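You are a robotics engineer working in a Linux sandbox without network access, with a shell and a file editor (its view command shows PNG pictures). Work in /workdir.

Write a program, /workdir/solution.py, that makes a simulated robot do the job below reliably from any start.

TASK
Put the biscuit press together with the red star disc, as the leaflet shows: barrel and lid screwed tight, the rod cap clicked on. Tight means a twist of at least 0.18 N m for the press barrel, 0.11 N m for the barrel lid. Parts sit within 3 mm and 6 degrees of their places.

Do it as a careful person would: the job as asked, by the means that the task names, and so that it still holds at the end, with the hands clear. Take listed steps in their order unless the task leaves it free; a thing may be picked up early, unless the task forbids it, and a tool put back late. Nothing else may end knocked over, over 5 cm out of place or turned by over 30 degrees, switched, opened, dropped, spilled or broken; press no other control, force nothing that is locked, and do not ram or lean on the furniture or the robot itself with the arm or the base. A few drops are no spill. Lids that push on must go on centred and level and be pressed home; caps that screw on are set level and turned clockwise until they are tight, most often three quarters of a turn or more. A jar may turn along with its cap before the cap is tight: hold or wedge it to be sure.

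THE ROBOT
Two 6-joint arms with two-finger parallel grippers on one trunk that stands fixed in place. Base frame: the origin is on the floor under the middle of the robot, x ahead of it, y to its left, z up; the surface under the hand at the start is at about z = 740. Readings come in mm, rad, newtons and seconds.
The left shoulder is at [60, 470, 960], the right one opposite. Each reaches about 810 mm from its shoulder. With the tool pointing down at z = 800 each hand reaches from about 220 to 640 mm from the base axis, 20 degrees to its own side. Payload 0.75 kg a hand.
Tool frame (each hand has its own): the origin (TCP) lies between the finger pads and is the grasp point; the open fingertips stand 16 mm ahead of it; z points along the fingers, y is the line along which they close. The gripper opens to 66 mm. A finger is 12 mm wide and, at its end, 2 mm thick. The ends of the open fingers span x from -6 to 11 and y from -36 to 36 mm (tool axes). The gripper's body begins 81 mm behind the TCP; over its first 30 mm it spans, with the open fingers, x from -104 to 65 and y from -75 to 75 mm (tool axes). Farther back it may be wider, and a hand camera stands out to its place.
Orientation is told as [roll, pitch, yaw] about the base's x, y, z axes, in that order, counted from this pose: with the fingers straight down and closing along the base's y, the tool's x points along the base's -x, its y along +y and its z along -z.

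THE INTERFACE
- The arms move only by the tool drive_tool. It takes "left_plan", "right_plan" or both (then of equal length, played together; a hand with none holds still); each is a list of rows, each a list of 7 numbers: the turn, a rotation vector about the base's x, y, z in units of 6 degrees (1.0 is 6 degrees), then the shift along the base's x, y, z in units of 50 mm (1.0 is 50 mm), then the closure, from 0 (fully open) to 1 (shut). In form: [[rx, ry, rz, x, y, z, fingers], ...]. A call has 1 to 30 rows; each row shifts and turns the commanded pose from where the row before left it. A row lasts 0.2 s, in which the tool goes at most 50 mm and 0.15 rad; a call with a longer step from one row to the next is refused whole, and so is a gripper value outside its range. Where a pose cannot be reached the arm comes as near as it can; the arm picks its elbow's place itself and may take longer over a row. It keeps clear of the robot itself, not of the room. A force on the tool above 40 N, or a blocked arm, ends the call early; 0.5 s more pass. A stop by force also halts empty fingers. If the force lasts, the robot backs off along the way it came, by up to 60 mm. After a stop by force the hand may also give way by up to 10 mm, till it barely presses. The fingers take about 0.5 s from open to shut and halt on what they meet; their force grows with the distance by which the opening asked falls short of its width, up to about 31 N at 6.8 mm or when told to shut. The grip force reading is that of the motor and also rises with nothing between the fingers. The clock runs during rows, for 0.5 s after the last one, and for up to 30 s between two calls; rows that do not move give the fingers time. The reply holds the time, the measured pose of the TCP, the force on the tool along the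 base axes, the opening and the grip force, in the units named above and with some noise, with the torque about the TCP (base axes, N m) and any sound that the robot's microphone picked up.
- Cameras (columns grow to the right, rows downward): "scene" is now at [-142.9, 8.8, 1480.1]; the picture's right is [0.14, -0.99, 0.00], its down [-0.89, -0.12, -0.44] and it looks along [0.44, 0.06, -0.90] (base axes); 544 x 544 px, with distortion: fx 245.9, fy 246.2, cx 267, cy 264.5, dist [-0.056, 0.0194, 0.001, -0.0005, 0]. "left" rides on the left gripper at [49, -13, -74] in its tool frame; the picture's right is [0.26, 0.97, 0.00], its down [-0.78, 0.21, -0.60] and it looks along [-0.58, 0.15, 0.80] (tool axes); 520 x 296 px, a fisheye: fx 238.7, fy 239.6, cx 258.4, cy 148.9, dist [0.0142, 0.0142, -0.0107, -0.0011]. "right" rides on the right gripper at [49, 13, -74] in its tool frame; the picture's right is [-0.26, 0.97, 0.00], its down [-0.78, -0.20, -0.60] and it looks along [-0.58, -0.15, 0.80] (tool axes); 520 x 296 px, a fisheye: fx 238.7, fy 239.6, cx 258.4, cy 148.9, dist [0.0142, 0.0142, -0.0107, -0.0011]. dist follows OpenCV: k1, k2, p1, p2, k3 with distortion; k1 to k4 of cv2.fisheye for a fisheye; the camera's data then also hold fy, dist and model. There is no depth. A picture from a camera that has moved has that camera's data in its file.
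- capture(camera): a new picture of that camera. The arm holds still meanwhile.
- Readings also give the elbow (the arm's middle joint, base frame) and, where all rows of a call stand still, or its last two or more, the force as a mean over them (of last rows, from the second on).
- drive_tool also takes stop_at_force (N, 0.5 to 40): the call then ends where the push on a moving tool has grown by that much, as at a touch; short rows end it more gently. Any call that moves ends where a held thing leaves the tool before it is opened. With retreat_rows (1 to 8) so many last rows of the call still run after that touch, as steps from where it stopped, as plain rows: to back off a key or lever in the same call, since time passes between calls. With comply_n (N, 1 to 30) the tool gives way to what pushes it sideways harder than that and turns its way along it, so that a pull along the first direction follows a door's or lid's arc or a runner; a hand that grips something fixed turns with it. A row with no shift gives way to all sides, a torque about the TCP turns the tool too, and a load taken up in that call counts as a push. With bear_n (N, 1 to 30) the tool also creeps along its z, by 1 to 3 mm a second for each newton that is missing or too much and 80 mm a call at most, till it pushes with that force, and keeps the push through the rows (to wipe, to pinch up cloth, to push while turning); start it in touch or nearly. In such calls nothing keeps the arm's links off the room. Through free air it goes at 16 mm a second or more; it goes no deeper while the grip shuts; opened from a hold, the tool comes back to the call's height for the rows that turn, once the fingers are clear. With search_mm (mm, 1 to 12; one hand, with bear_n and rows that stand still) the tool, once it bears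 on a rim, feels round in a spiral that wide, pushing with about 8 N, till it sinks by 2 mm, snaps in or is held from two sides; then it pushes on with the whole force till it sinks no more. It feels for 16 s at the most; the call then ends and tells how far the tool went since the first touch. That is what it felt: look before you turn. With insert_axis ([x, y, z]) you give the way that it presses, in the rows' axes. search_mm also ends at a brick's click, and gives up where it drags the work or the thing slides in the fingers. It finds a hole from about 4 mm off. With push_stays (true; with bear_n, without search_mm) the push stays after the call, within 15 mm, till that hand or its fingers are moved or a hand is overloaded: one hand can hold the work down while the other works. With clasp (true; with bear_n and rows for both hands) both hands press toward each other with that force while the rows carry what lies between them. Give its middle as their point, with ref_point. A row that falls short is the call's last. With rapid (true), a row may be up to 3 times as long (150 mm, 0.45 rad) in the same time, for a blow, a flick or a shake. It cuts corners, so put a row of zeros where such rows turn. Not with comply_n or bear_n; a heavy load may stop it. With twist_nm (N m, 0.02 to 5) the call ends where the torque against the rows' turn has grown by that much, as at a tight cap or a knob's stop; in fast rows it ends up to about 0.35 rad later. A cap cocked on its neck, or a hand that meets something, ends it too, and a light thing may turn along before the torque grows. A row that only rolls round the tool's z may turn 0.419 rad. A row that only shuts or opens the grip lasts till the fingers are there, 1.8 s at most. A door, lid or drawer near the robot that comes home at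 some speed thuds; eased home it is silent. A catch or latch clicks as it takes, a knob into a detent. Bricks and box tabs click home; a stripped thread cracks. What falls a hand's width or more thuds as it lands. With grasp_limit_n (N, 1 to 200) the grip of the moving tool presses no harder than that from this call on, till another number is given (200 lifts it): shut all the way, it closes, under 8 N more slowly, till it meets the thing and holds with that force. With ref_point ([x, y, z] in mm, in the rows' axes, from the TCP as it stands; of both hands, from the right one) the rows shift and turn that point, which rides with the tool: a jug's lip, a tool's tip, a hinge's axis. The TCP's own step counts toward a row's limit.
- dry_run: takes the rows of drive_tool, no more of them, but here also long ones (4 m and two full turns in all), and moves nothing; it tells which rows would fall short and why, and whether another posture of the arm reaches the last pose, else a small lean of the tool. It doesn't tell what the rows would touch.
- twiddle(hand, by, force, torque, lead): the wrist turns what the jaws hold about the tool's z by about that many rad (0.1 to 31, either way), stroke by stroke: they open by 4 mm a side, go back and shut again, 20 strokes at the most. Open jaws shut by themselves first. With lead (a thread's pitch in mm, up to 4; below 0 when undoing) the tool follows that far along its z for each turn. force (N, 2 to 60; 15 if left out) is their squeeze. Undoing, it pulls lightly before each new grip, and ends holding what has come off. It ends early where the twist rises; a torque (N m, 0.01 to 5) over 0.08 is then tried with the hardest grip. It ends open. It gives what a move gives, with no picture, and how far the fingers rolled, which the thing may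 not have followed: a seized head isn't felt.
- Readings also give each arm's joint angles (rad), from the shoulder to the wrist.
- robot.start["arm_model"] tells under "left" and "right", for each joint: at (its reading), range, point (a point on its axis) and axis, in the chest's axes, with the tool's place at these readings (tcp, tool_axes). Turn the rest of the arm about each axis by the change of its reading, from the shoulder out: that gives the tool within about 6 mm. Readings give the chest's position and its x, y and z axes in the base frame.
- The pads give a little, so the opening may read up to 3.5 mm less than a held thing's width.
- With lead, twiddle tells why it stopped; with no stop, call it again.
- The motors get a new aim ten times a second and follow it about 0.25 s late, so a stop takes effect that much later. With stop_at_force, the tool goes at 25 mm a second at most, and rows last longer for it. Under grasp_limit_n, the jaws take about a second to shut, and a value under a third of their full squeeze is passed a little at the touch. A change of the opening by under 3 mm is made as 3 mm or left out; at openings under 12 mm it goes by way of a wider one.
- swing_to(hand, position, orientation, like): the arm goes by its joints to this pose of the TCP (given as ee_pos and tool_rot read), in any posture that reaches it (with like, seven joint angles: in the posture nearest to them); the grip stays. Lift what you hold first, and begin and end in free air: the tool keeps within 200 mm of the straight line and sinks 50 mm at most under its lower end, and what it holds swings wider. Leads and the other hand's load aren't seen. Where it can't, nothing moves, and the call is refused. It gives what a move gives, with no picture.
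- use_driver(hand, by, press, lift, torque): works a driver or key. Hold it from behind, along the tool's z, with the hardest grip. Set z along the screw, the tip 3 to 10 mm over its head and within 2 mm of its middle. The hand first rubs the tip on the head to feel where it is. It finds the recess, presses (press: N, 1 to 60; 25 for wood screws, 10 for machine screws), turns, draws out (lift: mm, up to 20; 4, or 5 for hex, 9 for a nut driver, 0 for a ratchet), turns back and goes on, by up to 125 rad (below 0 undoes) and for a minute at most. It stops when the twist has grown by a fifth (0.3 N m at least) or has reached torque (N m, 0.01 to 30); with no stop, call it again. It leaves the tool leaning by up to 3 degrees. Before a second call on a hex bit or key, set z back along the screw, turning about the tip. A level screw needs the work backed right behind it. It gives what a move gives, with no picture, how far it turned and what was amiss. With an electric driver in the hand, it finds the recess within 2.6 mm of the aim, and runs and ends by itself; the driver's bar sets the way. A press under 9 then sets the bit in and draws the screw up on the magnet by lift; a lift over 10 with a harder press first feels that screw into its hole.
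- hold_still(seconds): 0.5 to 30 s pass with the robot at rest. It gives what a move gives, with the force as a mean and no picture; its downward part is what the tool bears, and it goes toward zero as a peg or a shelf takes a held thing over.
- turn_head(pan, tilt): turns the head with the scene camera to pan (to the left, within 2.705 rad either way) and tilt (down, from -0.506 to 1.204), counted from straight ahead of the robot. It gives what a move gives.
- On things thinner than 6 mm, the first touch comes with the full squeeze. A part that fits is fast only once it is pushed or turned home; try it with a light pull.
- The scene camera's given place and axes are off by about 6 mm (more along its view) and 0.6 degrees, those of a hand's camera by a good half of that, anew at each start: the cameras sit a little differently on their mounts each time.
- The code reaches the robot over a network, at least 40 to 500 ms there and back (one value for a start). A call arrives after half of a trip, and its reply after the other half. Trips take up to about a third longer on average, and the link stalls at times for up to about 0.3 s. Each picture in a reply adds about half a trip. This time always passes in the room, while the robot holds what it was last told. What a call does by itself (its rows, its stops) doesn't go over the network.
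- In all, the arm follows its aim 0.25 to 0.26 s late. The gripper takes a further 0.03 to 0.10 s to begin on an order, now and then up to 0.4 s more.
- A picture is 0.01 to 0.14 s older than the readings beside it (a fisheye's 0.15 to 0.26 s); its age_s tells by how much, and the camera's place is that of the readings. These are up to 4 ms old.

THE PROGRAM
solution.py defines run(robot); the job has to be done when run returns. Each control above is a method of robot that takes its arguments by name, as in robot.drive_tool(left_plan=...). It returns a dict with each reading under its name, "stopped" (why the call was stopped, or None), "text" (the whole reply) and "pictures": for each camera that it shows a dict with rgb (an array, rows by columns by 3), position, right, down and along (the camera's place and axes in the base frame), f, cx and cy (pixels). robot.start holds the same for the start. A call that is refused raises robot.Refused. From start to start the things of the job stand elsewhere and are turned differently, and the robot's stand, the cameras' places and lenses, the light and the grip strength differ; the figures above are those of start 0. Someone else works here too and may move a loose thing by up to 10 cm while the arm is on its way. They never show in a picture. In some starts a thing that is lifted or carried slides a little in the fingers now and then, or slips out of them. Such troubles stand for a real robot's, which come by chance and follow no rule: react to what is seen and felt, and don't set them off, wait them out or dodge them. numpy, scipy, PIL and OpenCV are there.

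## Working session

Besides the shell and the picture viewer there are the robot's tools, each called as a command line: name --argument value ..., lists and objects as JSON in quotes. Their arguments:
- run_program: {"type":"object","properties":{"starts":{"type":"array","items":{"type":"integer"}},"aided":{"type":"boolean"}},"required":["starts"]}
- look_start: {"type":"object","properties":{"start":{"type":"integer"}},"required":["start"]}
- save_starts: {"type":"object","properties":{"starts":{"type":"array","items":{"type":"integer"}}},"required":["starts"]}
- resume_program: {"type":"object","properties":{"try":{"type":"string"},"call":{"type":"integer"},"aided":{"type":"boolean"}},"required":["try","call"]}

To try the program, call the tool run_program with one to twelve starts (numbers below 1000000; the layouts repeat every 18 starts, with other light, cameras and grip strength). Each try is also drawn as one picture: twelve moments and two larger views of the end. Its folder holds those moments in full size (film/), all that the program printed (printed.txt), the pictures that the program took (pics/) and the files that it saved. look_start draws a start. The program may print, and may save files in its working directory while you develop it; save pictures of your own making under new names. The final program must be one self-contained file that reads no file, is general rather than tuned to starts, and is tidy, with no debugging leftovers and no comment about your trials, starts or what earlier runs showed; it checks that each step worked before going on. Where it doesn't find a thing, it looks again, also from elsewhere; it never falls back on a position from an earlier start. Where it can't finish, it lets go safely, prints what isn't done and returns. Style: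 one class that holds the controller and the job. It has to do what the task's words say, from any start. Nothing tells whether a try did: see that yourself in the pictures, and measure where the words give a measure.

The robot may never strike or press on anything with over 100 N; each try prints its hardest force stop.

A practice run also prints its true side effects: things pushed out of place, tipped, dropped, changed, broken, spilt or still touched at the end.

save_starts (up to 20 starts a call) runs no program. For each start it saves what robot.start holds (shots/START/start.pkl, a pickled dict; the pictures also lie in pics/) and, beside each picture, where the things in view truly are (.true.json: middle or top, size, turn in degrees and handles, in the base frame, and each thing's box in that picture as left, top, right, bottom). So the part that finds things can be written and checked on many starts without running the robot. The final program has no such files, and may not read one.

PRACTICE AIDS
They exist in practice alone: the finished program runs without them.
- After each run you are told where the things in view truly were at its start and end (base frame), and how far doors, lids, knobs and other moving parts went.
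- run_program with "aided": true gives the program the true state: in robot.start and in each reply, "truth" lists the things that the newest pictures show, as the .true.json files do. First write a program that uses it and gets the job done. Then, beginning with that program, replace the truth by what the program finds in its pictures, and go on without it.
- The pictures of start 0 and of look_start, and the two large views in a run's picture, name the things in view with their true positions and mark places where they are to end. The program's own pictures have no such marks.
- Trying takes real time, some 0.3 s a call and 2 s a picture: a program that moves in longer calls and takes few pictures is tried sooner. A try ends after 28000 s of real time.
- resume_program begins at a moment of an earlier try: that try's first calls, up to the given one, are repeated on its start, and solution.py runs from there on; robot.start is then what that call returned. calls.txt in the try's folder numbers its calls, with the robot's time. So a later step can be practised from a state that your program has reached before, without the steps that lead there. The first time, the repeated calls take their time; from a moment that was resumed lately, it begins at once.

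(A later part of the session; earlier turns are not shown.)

run_program --starts '[108,109,110,111,112,113,114,115,116,117,118,119]'

```text
start 108: the program ran to its end; ended at 3676 s after 1638 calls; force stops 0; side effects: none; picture: runs/033_start108/film.png
truly, at the start (base frame, mm): biscuit press foot ring middle [360.0, 102.0, 760.0], turned -166.0 degrees; red star disc middle [290.0, 290.0, 760.0], turned -90.0 degrees; piston middle [470.0, 222.0, 765.0], turned -105.0 degrees; plunger rod middle [405.0, -205.0, 827.0], turned -90.0 degrees; wooden palm grip middle [277.0, -72.0, 760.0], turned -72.0 degrees; press barrel middle [424.0, 386.0, 773.0], turned -26.0 degrees; barrel lid middle [427.0, -48.0, 758.0], turned -13.0 degrees; rod cap middle [361.0, -84.0, 756.0], turned -23.0 degrees; parts board middle [350.0, -150.0, 759.0], turned -90.0 degrees; yellow round disc middle [290.0, 225.0, 760.0], turned -90.0 degrees; leaflet middle [610.0, 70.0, 873.0], turned -90.0 degrees; parts board middle [350.0, 290.0, 748.0], turned -90.0 degrees; blue flower disc middle [290.0, 355.0, 760.0], turned -90.0 degrees
truly, at the end (base frame, mm): biscuit press foot ring middle [302.0, 73.0, 760.0], turned -13.0 degrees; plunger rod middle [302.0, 72.0, 861.0], turned 98.0 degrees; wooden palm grip middle [437.0, 477.0, 752.0], turned -19.0 degrees; press barrel middle [302.0, 73.0, 818.0], turned 26.0 degrees; barrel lid middle [302.0, 73.0, 866.0], turned 147.0 degrees; rod cap middle [361.0, -84.0, 756.0], turned -23.0 degrees; blue flower disc middle [290.0, 355.0, 760.0], turned -90.0 degrees; yellow round disc middle [290.0, 225.0, 760.0], turned -90.0 degrees; parts board middle [350.0, 290.0, 748.0], turned -90.0 degrees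; parts board middle [350.0, -150.0, 759.0], turned -90.0 degrees
Stopped because the grip doesn't go in. Not done: put on the grip, click on the cap.

start 109: the program ran to its end; ended at 1251 s after 586 calls; force stops 0; side effects: none; picture: runs/033_start109/film.png
truly, at the start (base frame, mm): biscuit press foot ring middle [440.0, 84.0, 760.0], turned -27.0 degrees; red star disc middle [390.0, 290.0, 760.0], turned -90.0 degrees; piston middle [492.0, 175.0, 764.0], turned 115.0 degrees; plunger rod middle [509.0, -228.0, 827.0], turned -91.0 degrees; wooden palm grip middle [381.0, -171.0, 760.0], turned -9.0 degrees; press barrel middle [564.0, 334.0, 772.0], turned -50.0 degrees; barrel lid middle [556.0, 88.0, 750.0], turned 164.0 degrees; rod cap middle [452.0, -242.0, 756.0], turned -6.0 degrees; yellow round disc middle [390.0, 225.0, 760.0], turned -90.0 degrees; blue flower disc middle [390.0, 355.0, 760.0], turned -90.0 degrees; parts board middle [450.0, 290.0, 748.0], turned -90.0 degrees; parts board middle [455.0, -172.0, 759.0], turned -91.0 degrees
truly, at the end (base frame, mm): biscuit press foot ring middle [305.0, 23.0, 760.0], turned -165.0 degrees; plunger rod middle [305.0, 23.0, 861.0], turned -107.0 degrees; wooden palm grip middle [305.0, 24.0, 919.0], turned 36.0 degrees; press barrel middle [305.0, 23.0, 818.0], turned 136.0 degrees; barrel lid middle [305.0, 23.0, 866.0], turned -46.0 degrees; rod cap middle [305.0, 23.0, 939.0], turned 40.0 degrees; blue flower disc middle [390.0, 355.0, 760.0], turned -90.0 degrees; yellow round disc middle [390.0, 225.0, 760.0], turned -90.0 degrees; parts board middle [450.0, 290.0, 748.0], turned -90.0 degrees; parts board middle [455.0, -172.0, 759.0], turned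 -91.0 degrees

start 110: the program ran to its end; ended at 1631 s after 602 calls; force stops 0; side effects: none; picture: runs/033_start110/film.png
truly, at the start (base frame, mm): biscuit press foot ring middle [497.0, -42.0, 760.0], turned 72.0 degrees; red star disc middle [424.0, 191.0, 760.0], turned -88.0 degrees; piston middle [603.0, 271.0, 764.0], turned 69.0 degrees; plunger rod middle [561.0, -321.0, 827.0], turned -92.0 degrees; wooden palm grip middle [468.0, -296.0, 760.0], turned 174.0 degrees; press barrel middle [495.0, 268.0, 773.0], turned 70.0 degrees; barrel lid middle [586.0, -173.0, 758.0], turned -45.0 degrees; rod cap middle [481.0, -147.0, 752.0], turned -177.0 degrees; yellow round disc middle [427.0, 126.0, 760.0], turned -88.0 degrees; blue flower disc middle [422.0, 256.0, 760.0], turned -88.0 degrees; parts board middle [484.0, 193.0, 748.0], turned -88.0 degrees; parts board middle [509.0, -264.0, 759.0], turned -92.0 degrees; leaflet middle [756.0, -19.0, 873.0], turned -90.0 degrees
truly, at the end (base frame, mm): biscuit press foot ring middle [436.0, 1.0, 760.0], turned -129.0 degrees; piston middle [603.0, 271.0, 764.0], turned 69.0 degrees; plunger rod middle [561.0, -321.0, 827.0], turned -92.0 degrees; wooden palm grip middle [468.0, -296.0, 760.0], turned 174.0 degrees; press barrel middle [436.0, 1.0, 818.0], turned 134.0 degrees; barrel lid middle [586.0, -173.0, 758.0], turned -45.0 degrees; rod cap middle [481.0, -147.0, 752.0], turned -177.0 degrees; blue flower disc middle [397.0, 263.0, 757.0], turned -87.0 degrees; parts board middle [509.0, -264.0, 759.0], turned -92.0 degrees; yellow round disc middle [427.0, 126.0, 760.0], turned -88.0 degrees; parts board middle [484.0, 193.0, 748.0], turned -88.0 degrees
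Stopped because the barrel can't be found. Not done: screw in the barrel, put in the piston, put in the rod, screw on the lid, put on the grip, click on the cap.

start 111: the program ran to its end; ended at 1354 s after 607 calls; force stops 0; side effects: none; picture: runs/033_start111/film.png
truly, at the start (base frame, mm): biscuit press foot ring middle [360.0, -16.0, 760.0], turned -42.0 degrees; red star disc middle [290.0, 249.0, 760.0], turned -87.0 degrees; piston middle [397.0, 174.0, 767.0], turned 94.0 degrees; plunger rod middle [413.0, -267.0, 827.0], turned -87.0 degrees; wooden palm grip middle [467.0, -305.0, 760.0], turned -109.0 degrees; press barrel middle [484.0, 379.0, 765.0], turned -79.0 degrees; barrel lid middle [459.0, -153.0, 758.0], turned 4.0 degrees; rod cap middle [381.0, -150.0, 756.0], turned 159.0 degrees; parts board middle [355.0, -214.0, 759.0], turned -87.0 degrees; yellow round disc middle [293.0, 184.0, 760.0], turned -87.0 degrees; parts board middle [349.0, 253.0, 748.0], turned -87.0 degrees; blue flower disc middle [286.0, 314.0, 760.0], turned -87.0 degrees; leaflet middle [610.0, 20.0, 873.0], turned -90.0 degrees
truly, at the end (base frame, mm): biscuit press foot ring middle [299.0, 28.0, 760.0], turned -136.0 degrees; plunger rod middle [299.0, 28.0, 861.0], turned 132.0 degrees; wooden palm grip middle [299.0, 29.0, 919.0], turned -54.0 degrees; press barrel middle [299.0, 28.0, 818.0], turned 57.0 degrees; barrel lid middle [299.0, 28.0, 866.0], turned -159.0 degrees; rod cap middle [299.0, 29.0, 939.0], turned 173.0 degrees; blue flower disc middle [286.0, 314.0, 760.0], turned -87.0 degrees; parts board middle [349.0, 253.0, 748.0], turned -87.0 degrees; yellow round disc middle [293.0, 184.0, 760.0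], turned -87.0 degrees; parts board middle [355.0, -214.0, 759.0], turned -87.0 degrees

start 112: the program ran to its end; ended at 1347 s after 612 calls; force stops 0; side effects: none; picture: runs/033_start112/film.png
truly, at the start (base frame, mm): biscuit press foot ring middle [422.0, 60.0, 760.0], turned -114.0 degrees; red star disc middle [390.0, 240.0, 760.0], turned -90.0 degrees; piston middle [559.0, 355.0, 764.0], turned 72.0 degrees; plunger rod middle [505.0, -255.0, 827.0], turned -90.0 degrees; wooden palm grip middle [356.0, -315.0, 757.0], turned -124.0 degrees; press barrel middle [534.0, 263.0, 773.0], turned -17.0 degrees; barrel lid middle [520.0, -60.0, 750.0], turned 45.0 degrees; rod cap middle [417.0, -304.0, 756.0], turned 32.0 degrees; yellow round disc middle [390.0, 175.0, 760.0], turned -90.0 degrees; blue flower disc middle [390.0, 305.0, 760.0], turned -90.0 degrees; parts board middle [450.0, 240.0, 748.0], turned -90.0 degrees; parts board middle [450.0, -200.0, 759.0], turned -90.0 degrees
truly, at the end (base frame, mm): biscuit press foot ring middle [311.0, 31.0, 760.0], turned -18.0 degrees; plunger rod middle [311.0, 32.0, 861.0], turned -64.0 degrees; wooden palm grip middle [311.0, 32.0, 919.0], turned 37.0 degrees; press barrel middle [311.0, 31.0, 818.0], turned 20.0 degrees; barrel lid middle [311.0, 31.0, 866.0], turned 164.0 degrees; rod cap middle [311.0, 32.0, 939.0], turned 91.0 degrees; blue flower disc middle [390.0, 305.0, 760.0], turned -90.0 degrees; yellow round disc middle [390.0, 175.0, 760.0], turned -90.0 degrees; parts board middle [450.0, 240.0, 748.0], turned -90.0 degrees; parts board middle [450.0, -200.0, 759.0], turned -90.0 degrees

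start 113: the program ran to its end; ended at 1344 s after 566 calls; force stops 0; side effects: none; picture: runs/033_start113/film.png
truly, at the start (base frame, mm): biscuit press foot ring middle [434.0, 28.0, 760.0], turned -135.0 degrees; red star disc middle [390.0, 240.0, 760.0], turned -90.0 degrees; piston middle [495.0, 195.0, 767.0], turned -90.0 degrees; plunger rod middle [505.0, -255.0, 827.0], turned -90.0 degrees; wooden palm grip middle [442.0, -240.0, 760.0], turned 10.0 degrees; press barrel middle [523.0, 311.0, 773.0], turned 73.0 degrees; barrel lid middle [534.0, -126.0, 758.0], turned 95.0 degrees; rod cap middle [370.0, -242.0, 756.0], turned -122.0 degrees; yellow round disc middle [390.0, 175.0, 760.0], turned -90.0 degrees; parts board middle [450.0, -200.0, 759.0], turned -90.0 degrees; parts board middle [450.0, 240.0, 748.0], turned -90.0 degrees; blue flower disc middle [390.0, 305.0, 760.0], turned -90.0 degrees; leaflet middle [699.0, -27.0, 873.0], turned -90.0 degrees
truly, at the end (base frame, mm): biscuit press foot ring middle [263.0, -24.0, 760.0], turned 6.0 degrees; plunger rod middle [263.0, -24.0, 861.0], turned 143.0 degrees; wooden palm grip middle [263.0, -24.0, 919.0], turned 39.0 degrees; press barrel middle [263.0, -24.0, 818.0], turned 43.0 degrees; barrel lid middle [263.0, -24.0, 866.0], turned -150.0 degrees; rod cap middle [263.0, -24.0, 939.0], turned -81.0 degrees; blue flower disc middle [390.0, 305.0, 760.0], turned -90.0 degrees; yellow round disc middle [390.0, 175.0, 760.0], turned -90.0 degrees; parts board middle [450.0, 240.0, 748.0], turned -90.0 degrees; parts board middle [450.0, -200.0, 759.0], turned -90.0 degrees

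start 114: the program ran to its end; ended at 1345 s after 588 calls; force stops 0; side effects: none; picture: runs/033_start114/film.png
truly, at the start (base frame, mm): biscuit press foot ring middle [370.0, -43.0, 760.0], turned -34.0 degrees; red star disc middle [340.0, 190.0, 760.0], turned -90.0 degrees; piston middle [439.0, 254.0, 767.0], turned -166.0 degrees; plunger rod middle [469.0, -306.0, 827.0], turned -86.0 degrees; wooden palm grip middle [318.0, -304.0, 760.0], turned 102.0 degrees; press barrel middle [584.0, 149.0, 765.0], turned -168.0 degrees; barrel lid middle [490.0, 24.0, 750.0], turned -124.0 degrees; rod cap middle [411.0, -351.0, 756.0], turned 148.0 degrees; yellow round disc middle [340.0, 125.0, 760.0], turned -90.0 degrees; parts board middle [400.0, 190.0, 748.0], turned -90.0 degrees; blue flower disc middle [340.0, 255.0, 760.0], turned -90.0 degrees; parts board middle [410.0, -255.0, 759.0], turned -86.0 degrees; leaflet middle [654.0, -123.0, 873.0], turned -90.0 degrees
truly, at the end (base frame, mm): biscuit press foot ring middle [297.0, -23.0, 760.0], turned -117.0 degrees; plunger rod middle [297.0, -23.0, 861.0], turned 4.0 degrees; wooden palm grip middle [297.0, -22.0, 919.0], turned 11.0 degrees; press barrel middle [297.0, -23.0, 818.0], turned -67.0 degrees; barrel lid middle [297.0, -23.0, 866.0], turned -36.0 degrees; rod cap middle [297.0, -22.0, 939.0], turned 149.0 degrees; blue flower disc middle [340.0, 255.0, 760.0], turned -90.0 degrees; parts board middle [410.0, -255.0, 759.0], turned -86.0 degrees; parts board middle [400.0, 190.0, 748.0], turned -90.0 degrees; yellow round disc middle [340.0, 125.0, 760.0], turned -90.0 degrees

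start 115: the program ran to its end; ended at 1291 s after 560 calls; force stops 0; side effects: none; picture: runs/033_start115/film.png
truly, at the start (base frame, mm): biscuit press foot ring middle [365.0, 44.0, 760.0], turned -15.0 degrees; red star disc middle [290.0, 240.0, 760.0], turned -90.0 degrees; piston middle [355.0, 195.0, 767.0], turned -123.0 degrees; plunger rod middle [405.0, -255.0, 827.0], turned -90.0 degrees; wooden palm grip middle [408.0, -314.0, 757.0], turned 128.0 degrees; press barrel middle [496.0, 234.0, 765.0], turned 0.0 degrees; barrel lid middle [452.0, -94.0, 755.0], turned -99.0 degrees; rod cap middle [350.0, -298.0, 756.0], turned -13.0 degrees; parts board middle [350.0, -200.0, 759.0], turned -90.0 degrees; yellow round disc middle [290.0, 175.0, 760.0], turned -90.0 degrees; parts board middle [350.0, 240.0, 748.0], turned -90.0 degrees; blue flower disc middle [290.0, 305.0, 760.0], turned -90.0 degrees; leaflet middle [610.0, 20.0, 873.0], turned -90.0 degrees
truly, at the end (base frame, mm): biscuit press foot ring middle [302.0, -24.0, 760.0], turned 146.0 degrees; plunger rod middle [302.0, -24.0, 861.0], turned -2.0 degrees; wooden palm grip middle [303.0, -23.0, 919.0], turned 107.0 degrees; press barrel middle [302.0, -24.0, 818.0], turned 9.0 degrees; barrel lid middle [302.0, -24.0, 866.0], turned 11.0 degrees; rod cap middle [302.0, -24.0, 939.0], turned -13.0 degrees; blue flower disc middle [290.0, 305.0, 760.0], turned -90.0 degrees; parts board middle [350.0, 240.0, 748.0], turned -90.0 degrees; yellow round disc middle [290.0, 175.0, 760.0], turned -90.0 degrees; parts board middle [350.0, -200.0, 759.0], turned -90.0 degrees

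start 116: the program ran to its end; ended at 1526 s after 617 calls; force stops 0; side effects: none; picture: runs/033_start116/film.png
truly, at the start (base frame, mm): biscuit press foot ring middle [345.0, 47.0, 760.0], turned -9.0 degrees; red star disc middle [299.0, 244.0, 760.0], turned -87.0 degrees; piston middle [394.0, 224.0, 767.0], turned 64.0 degrees; plunger rod middle [418.0, -262.0, 827.0], turned -91.0 degrees; wooden palm grip middle [431.0, -311.0, 760.0], turned 84.0 degrees; press barrel middle [444.0, 345.0, 773.0], turned -136.0 degrees; barrel lid middle [453.0, 23.0, 750.0], turned -157.0 degrees; rod cap middle [379.0, -82.0, 750.0], turned 15.0 degrees; yellow round disc middle [303.0, 180.0, 760.0], turned -87.0 degrees; parts board middle [359.0, 248.0, 748.0], turned -87.0 degrees; blue flower disc middle [296.0, 309.0, 760.0], turned -87.0 degrees; leaflet middle [611.0, 8.0, 873.0], turned -91.0 degrees; parts board middle [363.0, -206.0, 759.0], turned -91.0 degrees
truly, at the end (base frame, mm): biscuit press foot ring middle [280.0, -28.0, 760.0], turned 148.0 degrees; plunger rod middle [280.0, -28.0, 861.0], turned 89.0 degrees; wooden palm grip middle [281.0, -28.0, 919.0], turned 9.0 degrees; press barrel middle [280.0, -28.0, 818.0], turned 72.0 degrees; barrel lid middle [280.0, -28.0, 866.0], turned -68.0 degrees; rod cap middle [280.0, -28.0, 939.0], turned -78.0 degrees; blue flower disc middle [296.0, 309.0, 760.0], turned -87.0 degrees; parts board middle [359.0, 248.0, 748.0], turned -87.0 degrees; yellow round disc middle [303.0, 180.0, 760.0], turned -87.0 degrees; parts board middle [363.0, -206.0, 759.0], turned -91.0 degrees

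start 117: the program ran to its end; ended at 1364 s after 628 calls; force stops 0; side effects: none; picture: runs/033_start117/film.png
truly, at the start (base frame, mm): biscuit press foot ring middle [335.0, 8.0, 760.0], turned 156.0 degrees; red star disc middle [290.0, 190.0, 760.0], turned -90.0 degrees; piston middle [471.0, 156.0, 764.0], turned 150.0 degrees; plunger rod middle [415.0, -306.0, 827.0], turned -92.0 degrees; wooden palm grip middle [340.0, -179.0, 760.0], turned -145.0 degrees; press barrel middle [368.0, 221.0, 773.0], turned -174.0 degrees; barrel lid middle [444.0, -184.0, 758.0], turned -156.0 degrees; rod cap middle [266.0, -342.0, 756.0], turned -2.0 degrees; parts board middle [361.0, -250.0, 759.0], turned -92.0 degrees; yellow round disc middle [290.0, 125.0, 760.0], turned -90.0 degrees; parts board middle [350.0, 190.0, 748.0], turned -90.0 degrees; blue flower disc middle [290.0, 255.0, 760.0], turned -90.0 degrees; leaflet middle [602.0, 71.0, 873.0], turned -90.0 degrees
truly, at the end (base frame, mm): biscuit press foot ring middle [308.0, 24.0, 760.0], turned -31.0 degrees; wooden palm grip middle [309.0, 24.0, 919.0], turned 170.0 degrees; press barrel middle [308.0, 24.0, 818.0], turned 71.0 degrees; barrel lid middle [308.0, 24.0, 866.0], turned 77.0 degrees; rod cap middle [308.0, 24.0, 939.0], turned -75.0 degrees; blue flower disc middle [290.0, 255.0, 760.0], turned -90.0 degrees; parts board middle [361.0, -250.0, 759.0], turned -92.0 degrees; parts board middle [350.0, 190.0, 748.0], turned -90.0 degrees; yellow round disc middle [290.0, 125.0, 760.0], turned -90.0 degrees

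start 118: the program ran to its end; ended at 1535 s after 762 calls; force stops 0; side effects: none; picture: runs/033_start118/film.png
truly, at the start (base frame, mm): biscuit press foot ring middle [514.0, 40.0, 760.0], turned -178.0 degrees; red star disc middle [398.0, 251.0, 760.0], turned -85.0 degrees; piston middle [576.0, 298.0, 764.0], turned 121.0 degrees; plunger rod middle [505.0, -255.0, 827.0], turned -90.0 degrees; wooden palm grip middle [570.0, -230.0, 757.0], turned 92.0 degrees; press barrel middle [557.0, 177.0, 774.0], turned 157.0 degrees; barrel lid middle [552.0, -132.0, 758.0], turned 100.0 degrees; rod cap middle [480.0, -194.0, 756.0], turned -164.0 degrees; yellow round disc middle [404.0, 187.0, 760.0], turned -85.0 degrees; blue flower disc middle [393.0, 316.0, 760.0], turned -85.0 degrees; parts board middle [458.0, 256.0, 748.0], turned -85.0 degrees; parts board middle [450.0, -200.0, 759.0], turned -90.0 degrees; leaflet middle [710.0, 20.0, 873.0], turned -90.0 degrees
truly, at the end (base frame, mm): biscuit press foot ring middle [289.0, -41.0, 760.0], turned 15.0 degrees; plunger rod middle [289.0, -41.0, 861.0], turned 167.0 degrees; wooden palm grip middle [289.0, -41.0, 919.0], turned 174.0 degrees; press barrel middle [289.0, -41.0, 818.0], turned 130.0 degrees; barrel lid middle [289.0, -41.0, 866.0], turned -128.0 degrees; rod cap middle [289.0, -41.0, 939.0], turned -137.0 degrees; blue flower disc middle [393.0, 316.0, 760.0], turned -85.0 degrees; yellow round disc middle [404.0, 187.0, 760.0], turned -85.0 degrees; parts board middle [458.0, 256.0, 748.0], turned -85.0 degrees; parts board middle [450.0, -200.0, 759.0], turned -90.0 degrees

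start 119: the program ran to its end; ended at 1631 s after 616 calls; force stops 0; side effects: none; picture: runs/033_start119/film.png
truly, at the start (base frame, mm): biscuit press foot ring middle [380.0, 38.0, 760.0], turned 47.0 degrees; red star disc middle [290.0, 240.0, 760.0], turned -90.0 degrees; piston middle [395.0, 195.0, 767.0], turned -90.0 degrees; plunger rod middle [409.0, -259.0, 827.0], turned -94.0 degrees; wooden palm grip middle [309.0, -265.0, 760.0], turned -49.0 degrees; press barrel middle [432.0, 327.0, 774.0], turned -175.0 degrees; barrel lid middle [423.0, -115.0, 758.0], turned 69.0 degrees; rod cap middle [265.0, -203.0, 756.0], turned 44.0 degrees; yellow round disc middle [290.0, 175.0, 760.0], turned -90.0 degrees; parts board middle [357.0, -200.0, 759.0], turned -94.0 degrees; parts board middle [350.0, 240.0, 748.0], turned -90.0 degrees; blue flower disc middle [290.0, 305.0, 760.0], turned -90.0 degrees; leaflet middle [606.0, -51.0, 873.0], turned -86.0 degrees
truly, at the end (base frame, mm): biscuit press foot ring middle [310.0, 22.0, 760.0], turned -121.0 degrees; wooden palm grip middle [311.0, 22.0, 919.0], turned -145.0 degrees; press barrel middle [310.0, 22.0, 818.0], turned 68.0 degrees; barrel lid middle [310.0, 22.0, 866.0], turned -52.0 degrees; rod cap middle [310.0, 22.0, 939.0], turned -24.0 degrees; blue flower disc middle [290.0, 305.0, 760.0], turned -90.0 degrees; parts board middle [350.0, 240.0, 748.0], turned -90.0 degrees; yellow round disc middle [290.0, 175.0, 760.0], turned -90.0 degrees; parts board middle [357.0, -201.0, 759.0], turned -94.0 degrees
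```

```bash
cd /workdir; for s in $(seq 108 119); do echo == $s; grep -E 'SETBACK|RESTAGE|FIND|STOPPED|ODD|real' runs/033_start$s/log.txt | cut -c1-150; done
```

```text
== 108
  #49 drive_tool STOPPED stopped in row 18 (left hand): the held thing left the tool; the commanded pose is now the measured one | time: 170.3 left_ee
#49 t170 SETBACK fit_disc the left arm was stopped on its way
#52 t176 SETBACK fit_disc the disc isn't between the fingers
#99 t278 SETBACK fit_disc the disc stands aslant in the ring
  #295 drive_tool STOPPED stopped in row 25 (right hand): the held thing left the tool; the commanded pose is now the measured one | time: 759.2 left_
#295 t759 SETBACK fit_rod the right arm was stopped on its way
#298 t765 SETBACK fit_rod the rod isn't between the fingers
#298 t765 FIND rod
#325 t867 SETBACK fit_rod the rod isn't between the fingers
#325 t867 FIND rod
#685 t1723 SETBACK fit_grip the grip doesn't go in
#830 t2012 SETBACK fit_grip the grip doesn't go in
#951 t2261 SETBACK fit_grip the grip doesn't go in
#1080 t2531 SETBACK fit_grip the grip doesn't go in
#1240 t2859 SETBACK fit_grip the grip doesn't go in
#1361 t3108 SETBACK fit_grip the grip doesn't go in
#1489 t3367 SETBACK fit_grip the grip doesn't go in
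#1625 t3637 SETBACK fit_grip the grip doesn't go in
#1625 t3637 RESTAGE grip
real 5144 cpu 327 pics 407 errors {'left': [-1.4, 0.4, -0.4, 1.9, -1.5, 2.6], 'right': [0.6, 0.9, -0.8, -3.0, 1.1, 3.3]}
== 109
real 2165 cpu 174 pics 132 errors {'left': [-0.3, 0.3, -0.2, 1.8, 1.5, -2.0], 'right': [0.9, 0.4, -0.4, -1.3, -0.3, 0.6]}
== 110
  #116 drive_tool STOPPED stopped in row 5 (left hand): the held thing left the tool; the commanded pose is now the measured one | time: 283.8 left_ee
#116 t284 SETBACK fit_barrel the left arm was stopped on its way
#119 t289 SETBACK fit_barrel the barrel isn't between the fingers
#119 t289 FIND barrel
  #260 drive_tool STOPPED stopped in row 4 (left hand): the held thing left the tool; the commanded pose is now the measured one | time: 624.5 left_ee
#272 t654 SETBACK fit_barrel the barrel isn't between the fingers
#284 t696 SETBACK fit_barrel the ring has gone
#284 t696 FIND ring
#370 t923 FIND barrel
#430 t1103 SETBACK fit_barrel the barrel can't be found
#430 t1103 FIND barrel
#487 t1278 SETBACK fit_barrel the barrel can't be found
#487 t1278 FIND barrel
#544 t1450 SETBACK fit_barrel the barrel can't be found
#544 t1450 FIND barrel
#601 t1625 SETBACK fit_barrel the barrel can't be found
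real 2237 cpu 234 pics 185 errors {'left': [0.5, -0.2, 0.4, -0.3, 0.1, -1.4], 'right': [0.1, -0.5, 0.6, 1.0, -1.7, 4.8]}
== 111
  #230 drive_tool STOPPED stopped in row 9 (left hand): the held thing left the tool; the commanded pose is now the measured one | time: 557.4 left_ee
#233 t562 SETBACK fit_piston the piston isn't between the fingers
#233 t562 FIND piston
#479 t1074 FIND grip
real 2348 cpu 191 pics 136 errors {'left': [-1.0, 0.4, -0.1, 3.7, -1.9, 4.1], 'right': [0.1, 0.2, -0.3, 0.8, -2.8, 0.4]}
== 112
real 2277 cpu 150 pics 139 errors {'left': [-1.2, 0.3, -0.3, 4.6, 0.5, -2.3], 'right': [0.6, 0.0, -0.1, 0.1, -1.7, 0.8]}
== 113
real 2329 cpu 146 pics 136 errors {'left': [1.8, 0.1, -0.4, -3.5, 2.1, 1.4], 'right': [1.0, -0.1, 0.1, -1.8, -0.9, -1.1]}
== 114
real 2234 cpu 147 pics 126 errors {'left': [-0.1, 0.1, -0.1, -1.2, -1.6, -2.2], 'right': [1.0, 0.5, 0.1, -3.7, -0.6, -0.7]}
== 115
real 2168 cpu 143 pics 124 errors {'left': [-0.2, -0.0, -0.1, 0.8, 2.1, 2.5], 'right': [1.3, 0.5, -0.2, -2.4, 0.1, -0.8]}
== 116
#538 t1332 FIND cap
real 2538 cpu 159 pics 147 errors {'left': [0.3, -0.0, 0.0, -2.0, -1.2, 5.2], 'right': [-1.0, -0.1, -0.1, 0.5, 1.9, 0.4]}
== 117
  #48 drive_tool STOPPED stopped in row 15 (left hand): the held thing left the tool; the commanded pose is now the measured one | time: 112.6 left_ee
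#48 t113 SETBACK fit_disc the left arm was stopped on its way
#51 t118 SETBACK fit_disc the disc isn't between the fingers
#51 t118 FIND disc
  #354 drive_tool STOPPED stopped in row 15 (right hand): the held thing left the tool; the commanded pose is now the measured one | time: 748.8 left_
#354 t749 SETBACK fit_lid the right arm was stopped on its way
#357 t754 SETBACK fit_lid the lid isn't between the fingers
#357 t754 FIND lid
#360 t761 RESTAGE lid
real 2331 cpu 208 pics 143 errors {'left': [-0.2, 0.1, 0.1, 1.4, 1.6, 1.5], 'right': [0.4, 0.2, -0.4, -0.5, 1.0, -0.6]}
== 118
#251 t487 SETBACK fit_disc the disc stands aslant in the ring
#270 t516 FIND barrel
real 2596 cpu 183 pics 170 errors {'left': [-1.5, -0.0, 0.1, 3.5, -1.0, -2.3], 'right': [-0.9, 0.1, -0.3, 1.9, 1.0, 0.9]}
== 119
#22 t156 SETBACK fit_disc the ring isn't as it was seen
#22 t156 FIND ring
real 2632 cpu 244 pics 138 errors {'left': [-0.7, 0.9, -0.8, 3.6, 1.8, 1.4], 'right': [1.6, 0.6, -0.8, -2.1, -1.2, 2.3]}
```

```bash
cd /workdir && sed -n '/^#28[0-9] /,/^#44[0-9] /p' runs/033_start108/log.txt | grep -v turned | cut -c1-170 | head -90
```

```text
#283 t727 r racked rod 0.48/120 d2.1,0.4 s0
#286 t733 r racked rod 0.47/121 d0.9,0.3 s2
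#288 t736 grip rod at [-0.3 -0.3  1.1] axis [ 30.2   0.2 -48.7]
#289 t737    width 6.0 31.2
#290 t741 r racked rod 0.46/116 d0.8,0.4 s0
#291 t741 r rod 0.50/34 d0.8,1.1 s1
  #295 drive_tool STOPPED stopped in row 25 (right hand): the held thing left the tool; the commanded pose is now the measured one | time: 759.2 left_ee_pos: [255.1, 363.
  #295 SOUND heard: thud
#295 t759 SETBACK fit_rod the right arm was stopped on its way
#298 t765 SETBACK fit_rod the rod isn't between the fingers
#298 t765 FIND rod
#303 t790 r leaflet 0.74/117 d0.0,0.0 s0
#304 t790 detected rod 0.38 [365.5 160.4 751.7] tilt 85
#306 t806 r rod 0.49/101 d0.0,0.0 s0 | leaflet 0.79/32 d0.0,0.0 s0
#310 t822 r leaflet 0.68/79 d0.0,0.0 s0
#311 t822 plan rod right cost 4.8 lean -60 h 134 w 26.6 [0.8 0.8 1.3 0.6 0.9 2.1]
#314 t841 l leaflet 0.84/64 d0.0,0.0 s0
#316 t850 r rod 0.36/142 d3.2,1.3 s3
#319 t856 r rod 0.34/165 d1.5,0.4 s3
#321 t859 grip rod at [0.  0.5 0.3] axis [-49.8   0.8 -28.4]
#325 t867    width 9.9 0.0
#325 t867 r rod 0.31/195 d1.6,0.5 s3
#325 t867 SETBACK fit_rod the rod isn't between the fingers
#325 t867 FIND rod
#333 t898 r leaflet 0.82/102 d0.0,0.0 s0
#334 t898 plan rod right cost 5.3 lean -60 h 134 w 26.6 [0.8 0.8 1.3 0.7 0.9 2.1]
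#336 t919 r leaflet 0.76/28 d0.0,0.0 s0
#338 t928 r rod 0.31/144 d8.1,2.1 s11
#341 t934 r rod 0.40/162 d2.1,2.3 s11
#350 t950 grip rod at [-0.9 -0.5  1.2] axis [-49.9   0.1 -28.1]
#351 t952    width 8.7 30.8
#352 t955 r rod 0.36/202 d1.8,1.9 s10
#353 t955 r rod 0.55/138 d16.8,5.8 s31
#360 t982 l open press 0.54/410 d2.1,0.6 s2 | piston 0.59/180 d1.3,2.3 s3 | rod 0.55/126 d24.3,14.7 s52
#368 t1008 l open press 0.52/371 d1.2,0.5 s1 | piston 0.54/128 d1.0,3.3 s5 | rod 0.36/194 d31.6,23.9 s109
#369 t1008 r rod 0.41/153 d13.1,4.5 s20
#369 t1008 miss [ 6.9 17.  12.5] 9.43
#372 t1016 l open press 0.51/368 d1.0,0.4 s0 | piston 0.57/128 d1.0,2.8 s1 | rod 0.39/199 d2.1,2.9 s32
#373 t1016 r rod 0.44/152 d1.0,1.2 s4
#373 t1016 miss [0.7 2.3 1.5] 1.45
#380 t1030 l open press 0.50/366 d1.2,0.4 s3 | piston 0.54/128 d1.7,2.5 s8 | rod 0.39/202 d1.8,1.4 s3
#381 t1030 r rod 0.45/152 d1.1,0.9 s2
#381 t1030 miss [-0.3  1.1  1.5] 1.65
#382 t1034 sank rod 145.35 [ -0.   -0.7 135.9] [0.1, -4.3, -2.0] []
#383 t1036 lowered rod 123.92 0 [ -0.3   0.  125.5] [0.6, 4.2, 0.2] []
#384 t1039 lowered rod 113.51 0.71 [ -1.1   0.1 112.7] [-0.3, 0.7, 2.3] []
#385 t1041 lowered rod 100.65 0.33 [ -0.8   7.5 111.2] [0.3, 1.4, 9.0] []
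#386 t1044 lowered rod 99.15 5.05 [-2.7 -0.9 96.9] [0.5, 0.2, 8.3] []
#387 t1046 lowered rod 84.93 4.05 [-1.   1.7 86.2] [0.0, 1.5, 7.8] []
#388 t1049 lowered rod 74.22 4.63 [-1.9  0.6 74.1] [0.5, 1.0, 8.2] []
#389 t1052 lowered rod 62.07 4.57 [-1.1  1.1 62.7] [1.1, 0.6, 6.9] []
#390 t1054 lowered rod 50.68 4.84 [-0.2 -0.2 49.6] [0.7, 1.6, 8.6] []
#391 t1057 lowered rod 37.6 4.36 [-0.3  1.6 38.3] [0.2, 0.8, 8.9] []
#392 t1059 lowered rod 31 4.67 [ 0.   3.  33.8] [-0.5, 1.2, 10.6] []
#393 t1061 lowered rod 31 5.94 [ 1.2  1.8 33.9] [0.6, -2.2, 12.1] []
#394 t1063 lowered rod 31 7.23 [-0.3  2.1 33.6] [-0.1, -1.8, 13.8] []
#395 t1065 lowered rod 31 8.41 [-0.4  2.  33.3] [-1.2, -2.9, 13.8] []
#396 t1066 lowered rod 31 9.45 [-0.3 -1.  31.3] [0.2, -0.8, 15.6] []
#400 t1073 l open press 0.47/387 d1.3,0.6 s2 | rod 0.20/199 d0.0,0.0 s0
#401 t1073 l open press 0.49/386 d1.3,0.6 s2 | rod 0.46/138 d1.4,0.7 s0
#402 t1073 r open press 0.58/148 d6.1,0.6 s7 | rod 0.29/142 d0.9,0.8 s1
#402 t1073 confirm rod 41 [-0.1  0.1 40.9] 0.89
#402 t1073     open press est [300.9  66.3 804. ] tilt 0.1 rel [0. 0. 0.] true None
#402 t1073     rod est [300.1  67.5 860.4] tilt 0.9 rel [-0.1  0.1 40.9] true None
#402 t1073 CHECKPOINT fit_rod
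#402 t1073 plan lid right cost 1.5 lean -24 h 14 w 66.0 [ 1.   0.7  1.4 -0.4  0.8  1.2]
#411 t1107 r lid 0.73/262 d3.3,0.5 s2
#414 t1112 r lid 0.67/335 d1.9,0.1 s2
#415 t1112 grip lid at [ 0.4 -0.4 -0.3] axis [-23.4  -0.1 -52.3]
#416 t1115    width 53.7 30.7
#417 t1118 r lid 0.70/380 d1.0,0.1 s1
#418 t1118 r lid 0.74/334 d0.5,0.1 s0
#426 t1144 l open press 0.47/248 d1.4,0.3 s0 | rod 0.31/110 d0.9,1.8 s6 | lid 0.61/163 d1.4,0.6 s0
#431 t1162 l open press 0.48/231 d4.5,0.3 s4 | rod 0.35/107 d0.5,0.9 s2 | lid 0.59/130 d1.7,0.7 s2
#432 t1162 r open press 0.69/79 d0.8,0.2 s0 | rod! 0.23/66 d0.4,0.3 s0 | lid 0.70/333 d0.6,0.2 s0
#432 t1162 miss [ 2.6  3.1 26.9] 0.66
#436 t1171 l open press 0.46/237 d0.2,0.1 s0 | rod 0.29/75 d1.0,0.7 s14 | lid 0.78/124 d0.4,0.4 s0
#437 t1171 r open press 0.57/160 d1.3,0.3 s0 | rod 0.33/39 d0.8,0.6 s2 | lid 0.71/334 d0.6,0.2 s0
#437 t1171 miss [ 0.9 -0.1  2.8] 0.21
#440 t1178 sank lid 187 [ -1.5  -0.1 178.8] [-1.0, -3.6, -0.9] []
```

View /workdir/runs/033_start108/film.png

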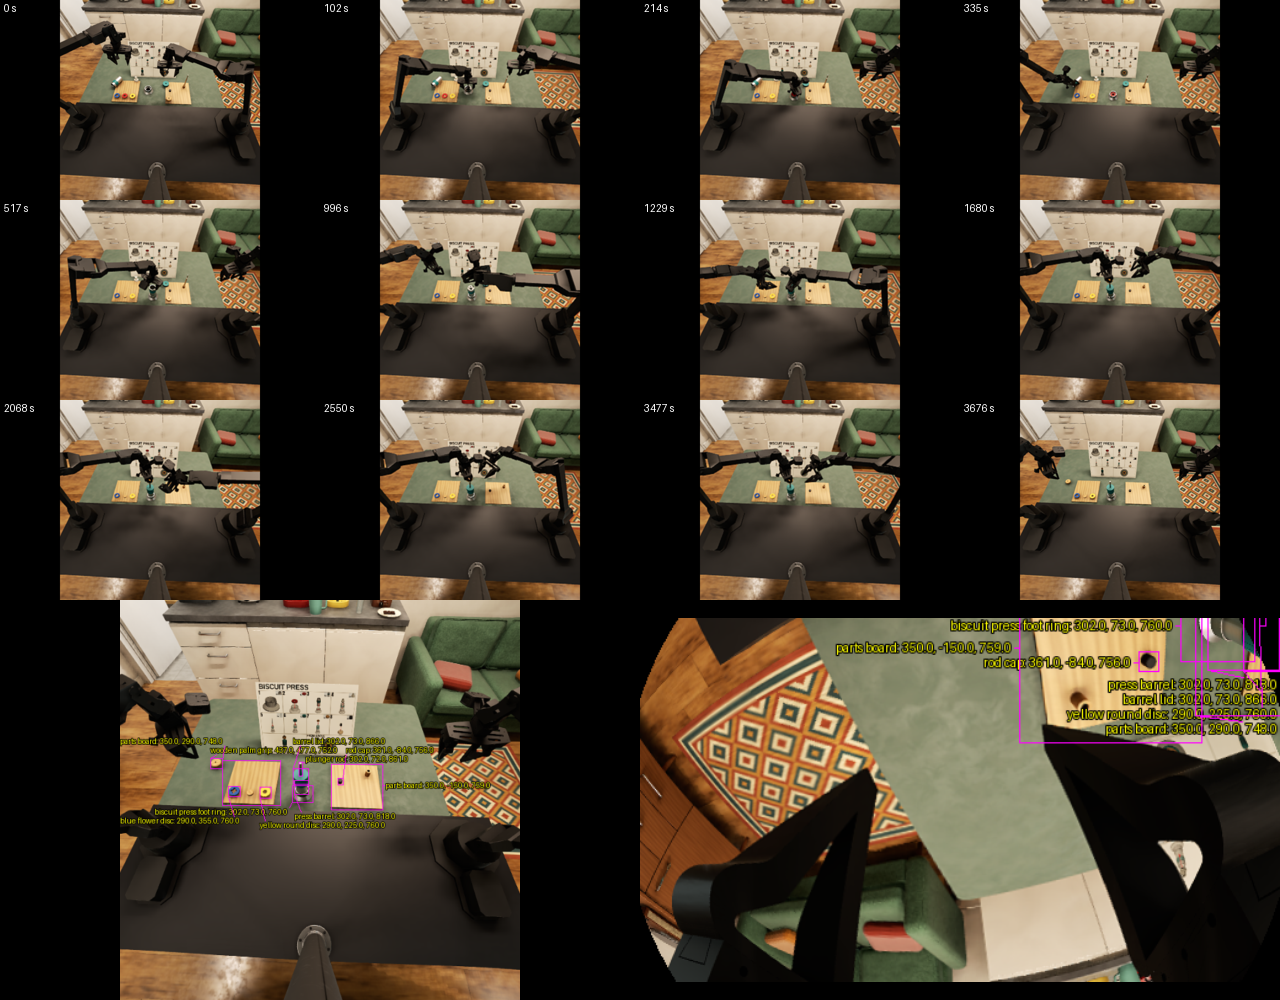

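```bash
cd /workdir && cat q8.py; cat show.py | head -30; python3 q8.py rod 033_start108:300-440
```

```text
# q8.py part run:lo-hi ... : crops of the fits made in those pictures
exec(open('lab.py').read().split("if __name__")[0])
ims=[]
for spec in sys.argv[2:]:
    run,ns=spec.split(':'); L=pickle.load(open(f'runs/{run}/log.pkl','rb')); lo,hi=map(int,ns.split('-'))
    for st in L['states']:
        if not lo<=st['n']<=hi: continue
        for n,r,f,_ in st['fits']:
            if n==sys.argv[1]:
                p=pic_of(st); a=revive(st['state']); ims.append(crop(a,p,n,f.pose,f"{run[-3:]} {st['n']}{p.hand[0]} {f.score:.2f}/{f.count} {r}",int(os.environ.get('S',200)),float(os.environ.get('Z',2.4))))
sheet(ims[:int(os.environ.get('N',16))],os.environ.get('O','v/m.png'),int(os.environ.get('C',8)))
# show.py run_dir n1 n2 ... (call numbers; ranges a-b)  [env K scale, C cols]
exec(open('lab.py').read().split("if __name__")[0])
d=glob.glob('runs/*'+sys.argv[1]+'*')[-1] if not os.path.isdir(sys.argv[1]) else sys.argv[1]
L=pickle.load(open(d+'/log.pkl','rb')); k=float(os.environ.get('K',1)); ims=[]
want=set()
for x in sys.argv[2:]:
    lo,hi=(x.split('-')*2)[:2] if '-' in x else (x,x); want|=set(range(int(lo),int(hi)+1))
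for st in L['states']:
    if st['n'] not in want: continue
    p=pic_of(st); a=revive(st['state']); im=big(p,k,float(os.environ.get('G',1)))
    if not os.environ.get('RAW'):
      for n,r,f,_ in st['fits']:
        for u in f.pixels[::1 if k>1.4 else 2]: cv2.circle(im,tuple(((u*k+(k-1)/2)*16).round().astype(int).tolist()),8,(255,0,255) if r else (0,0,255),-1,cv2.LINE_AA,4)
    im=im[::-1,::-1].copy(); cv2.putText(im,f"{st['n']} {st['hand']}",(5,15),0,.5,(0,255,255),1); ims.append(im)
sheet(ims,'v/m.png',min(len(ims),int(os.environ.get('C',3))))
```

View /workdir/v/m.png

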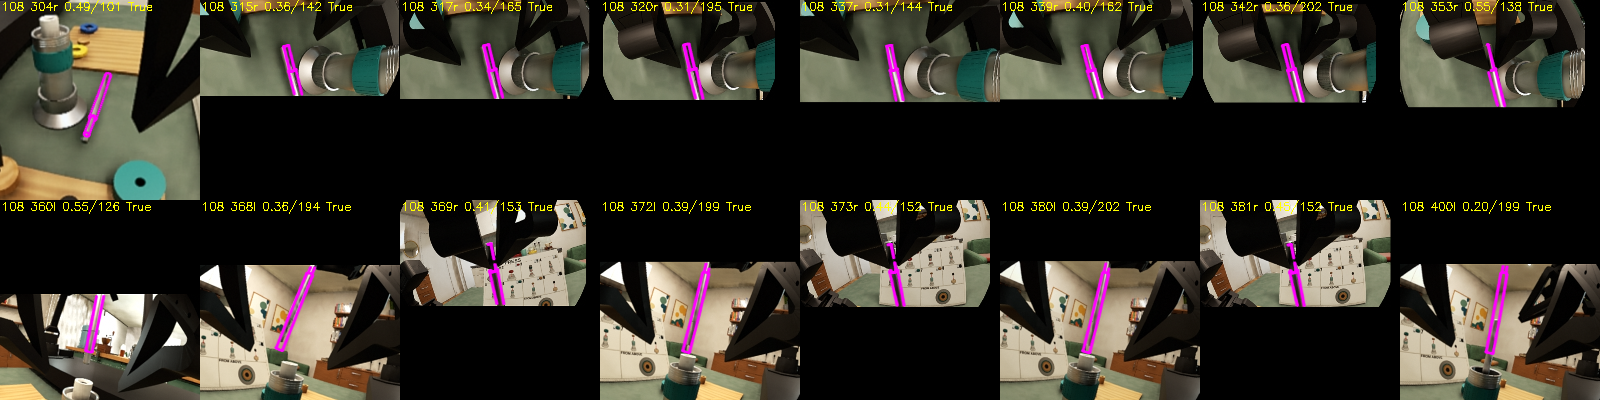

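```bash
cd /workdir && RAW=1 K=1.5 C=2 python3 show.py 033_start108 304 306 315 342 368 400
```

```text
(no output)
```

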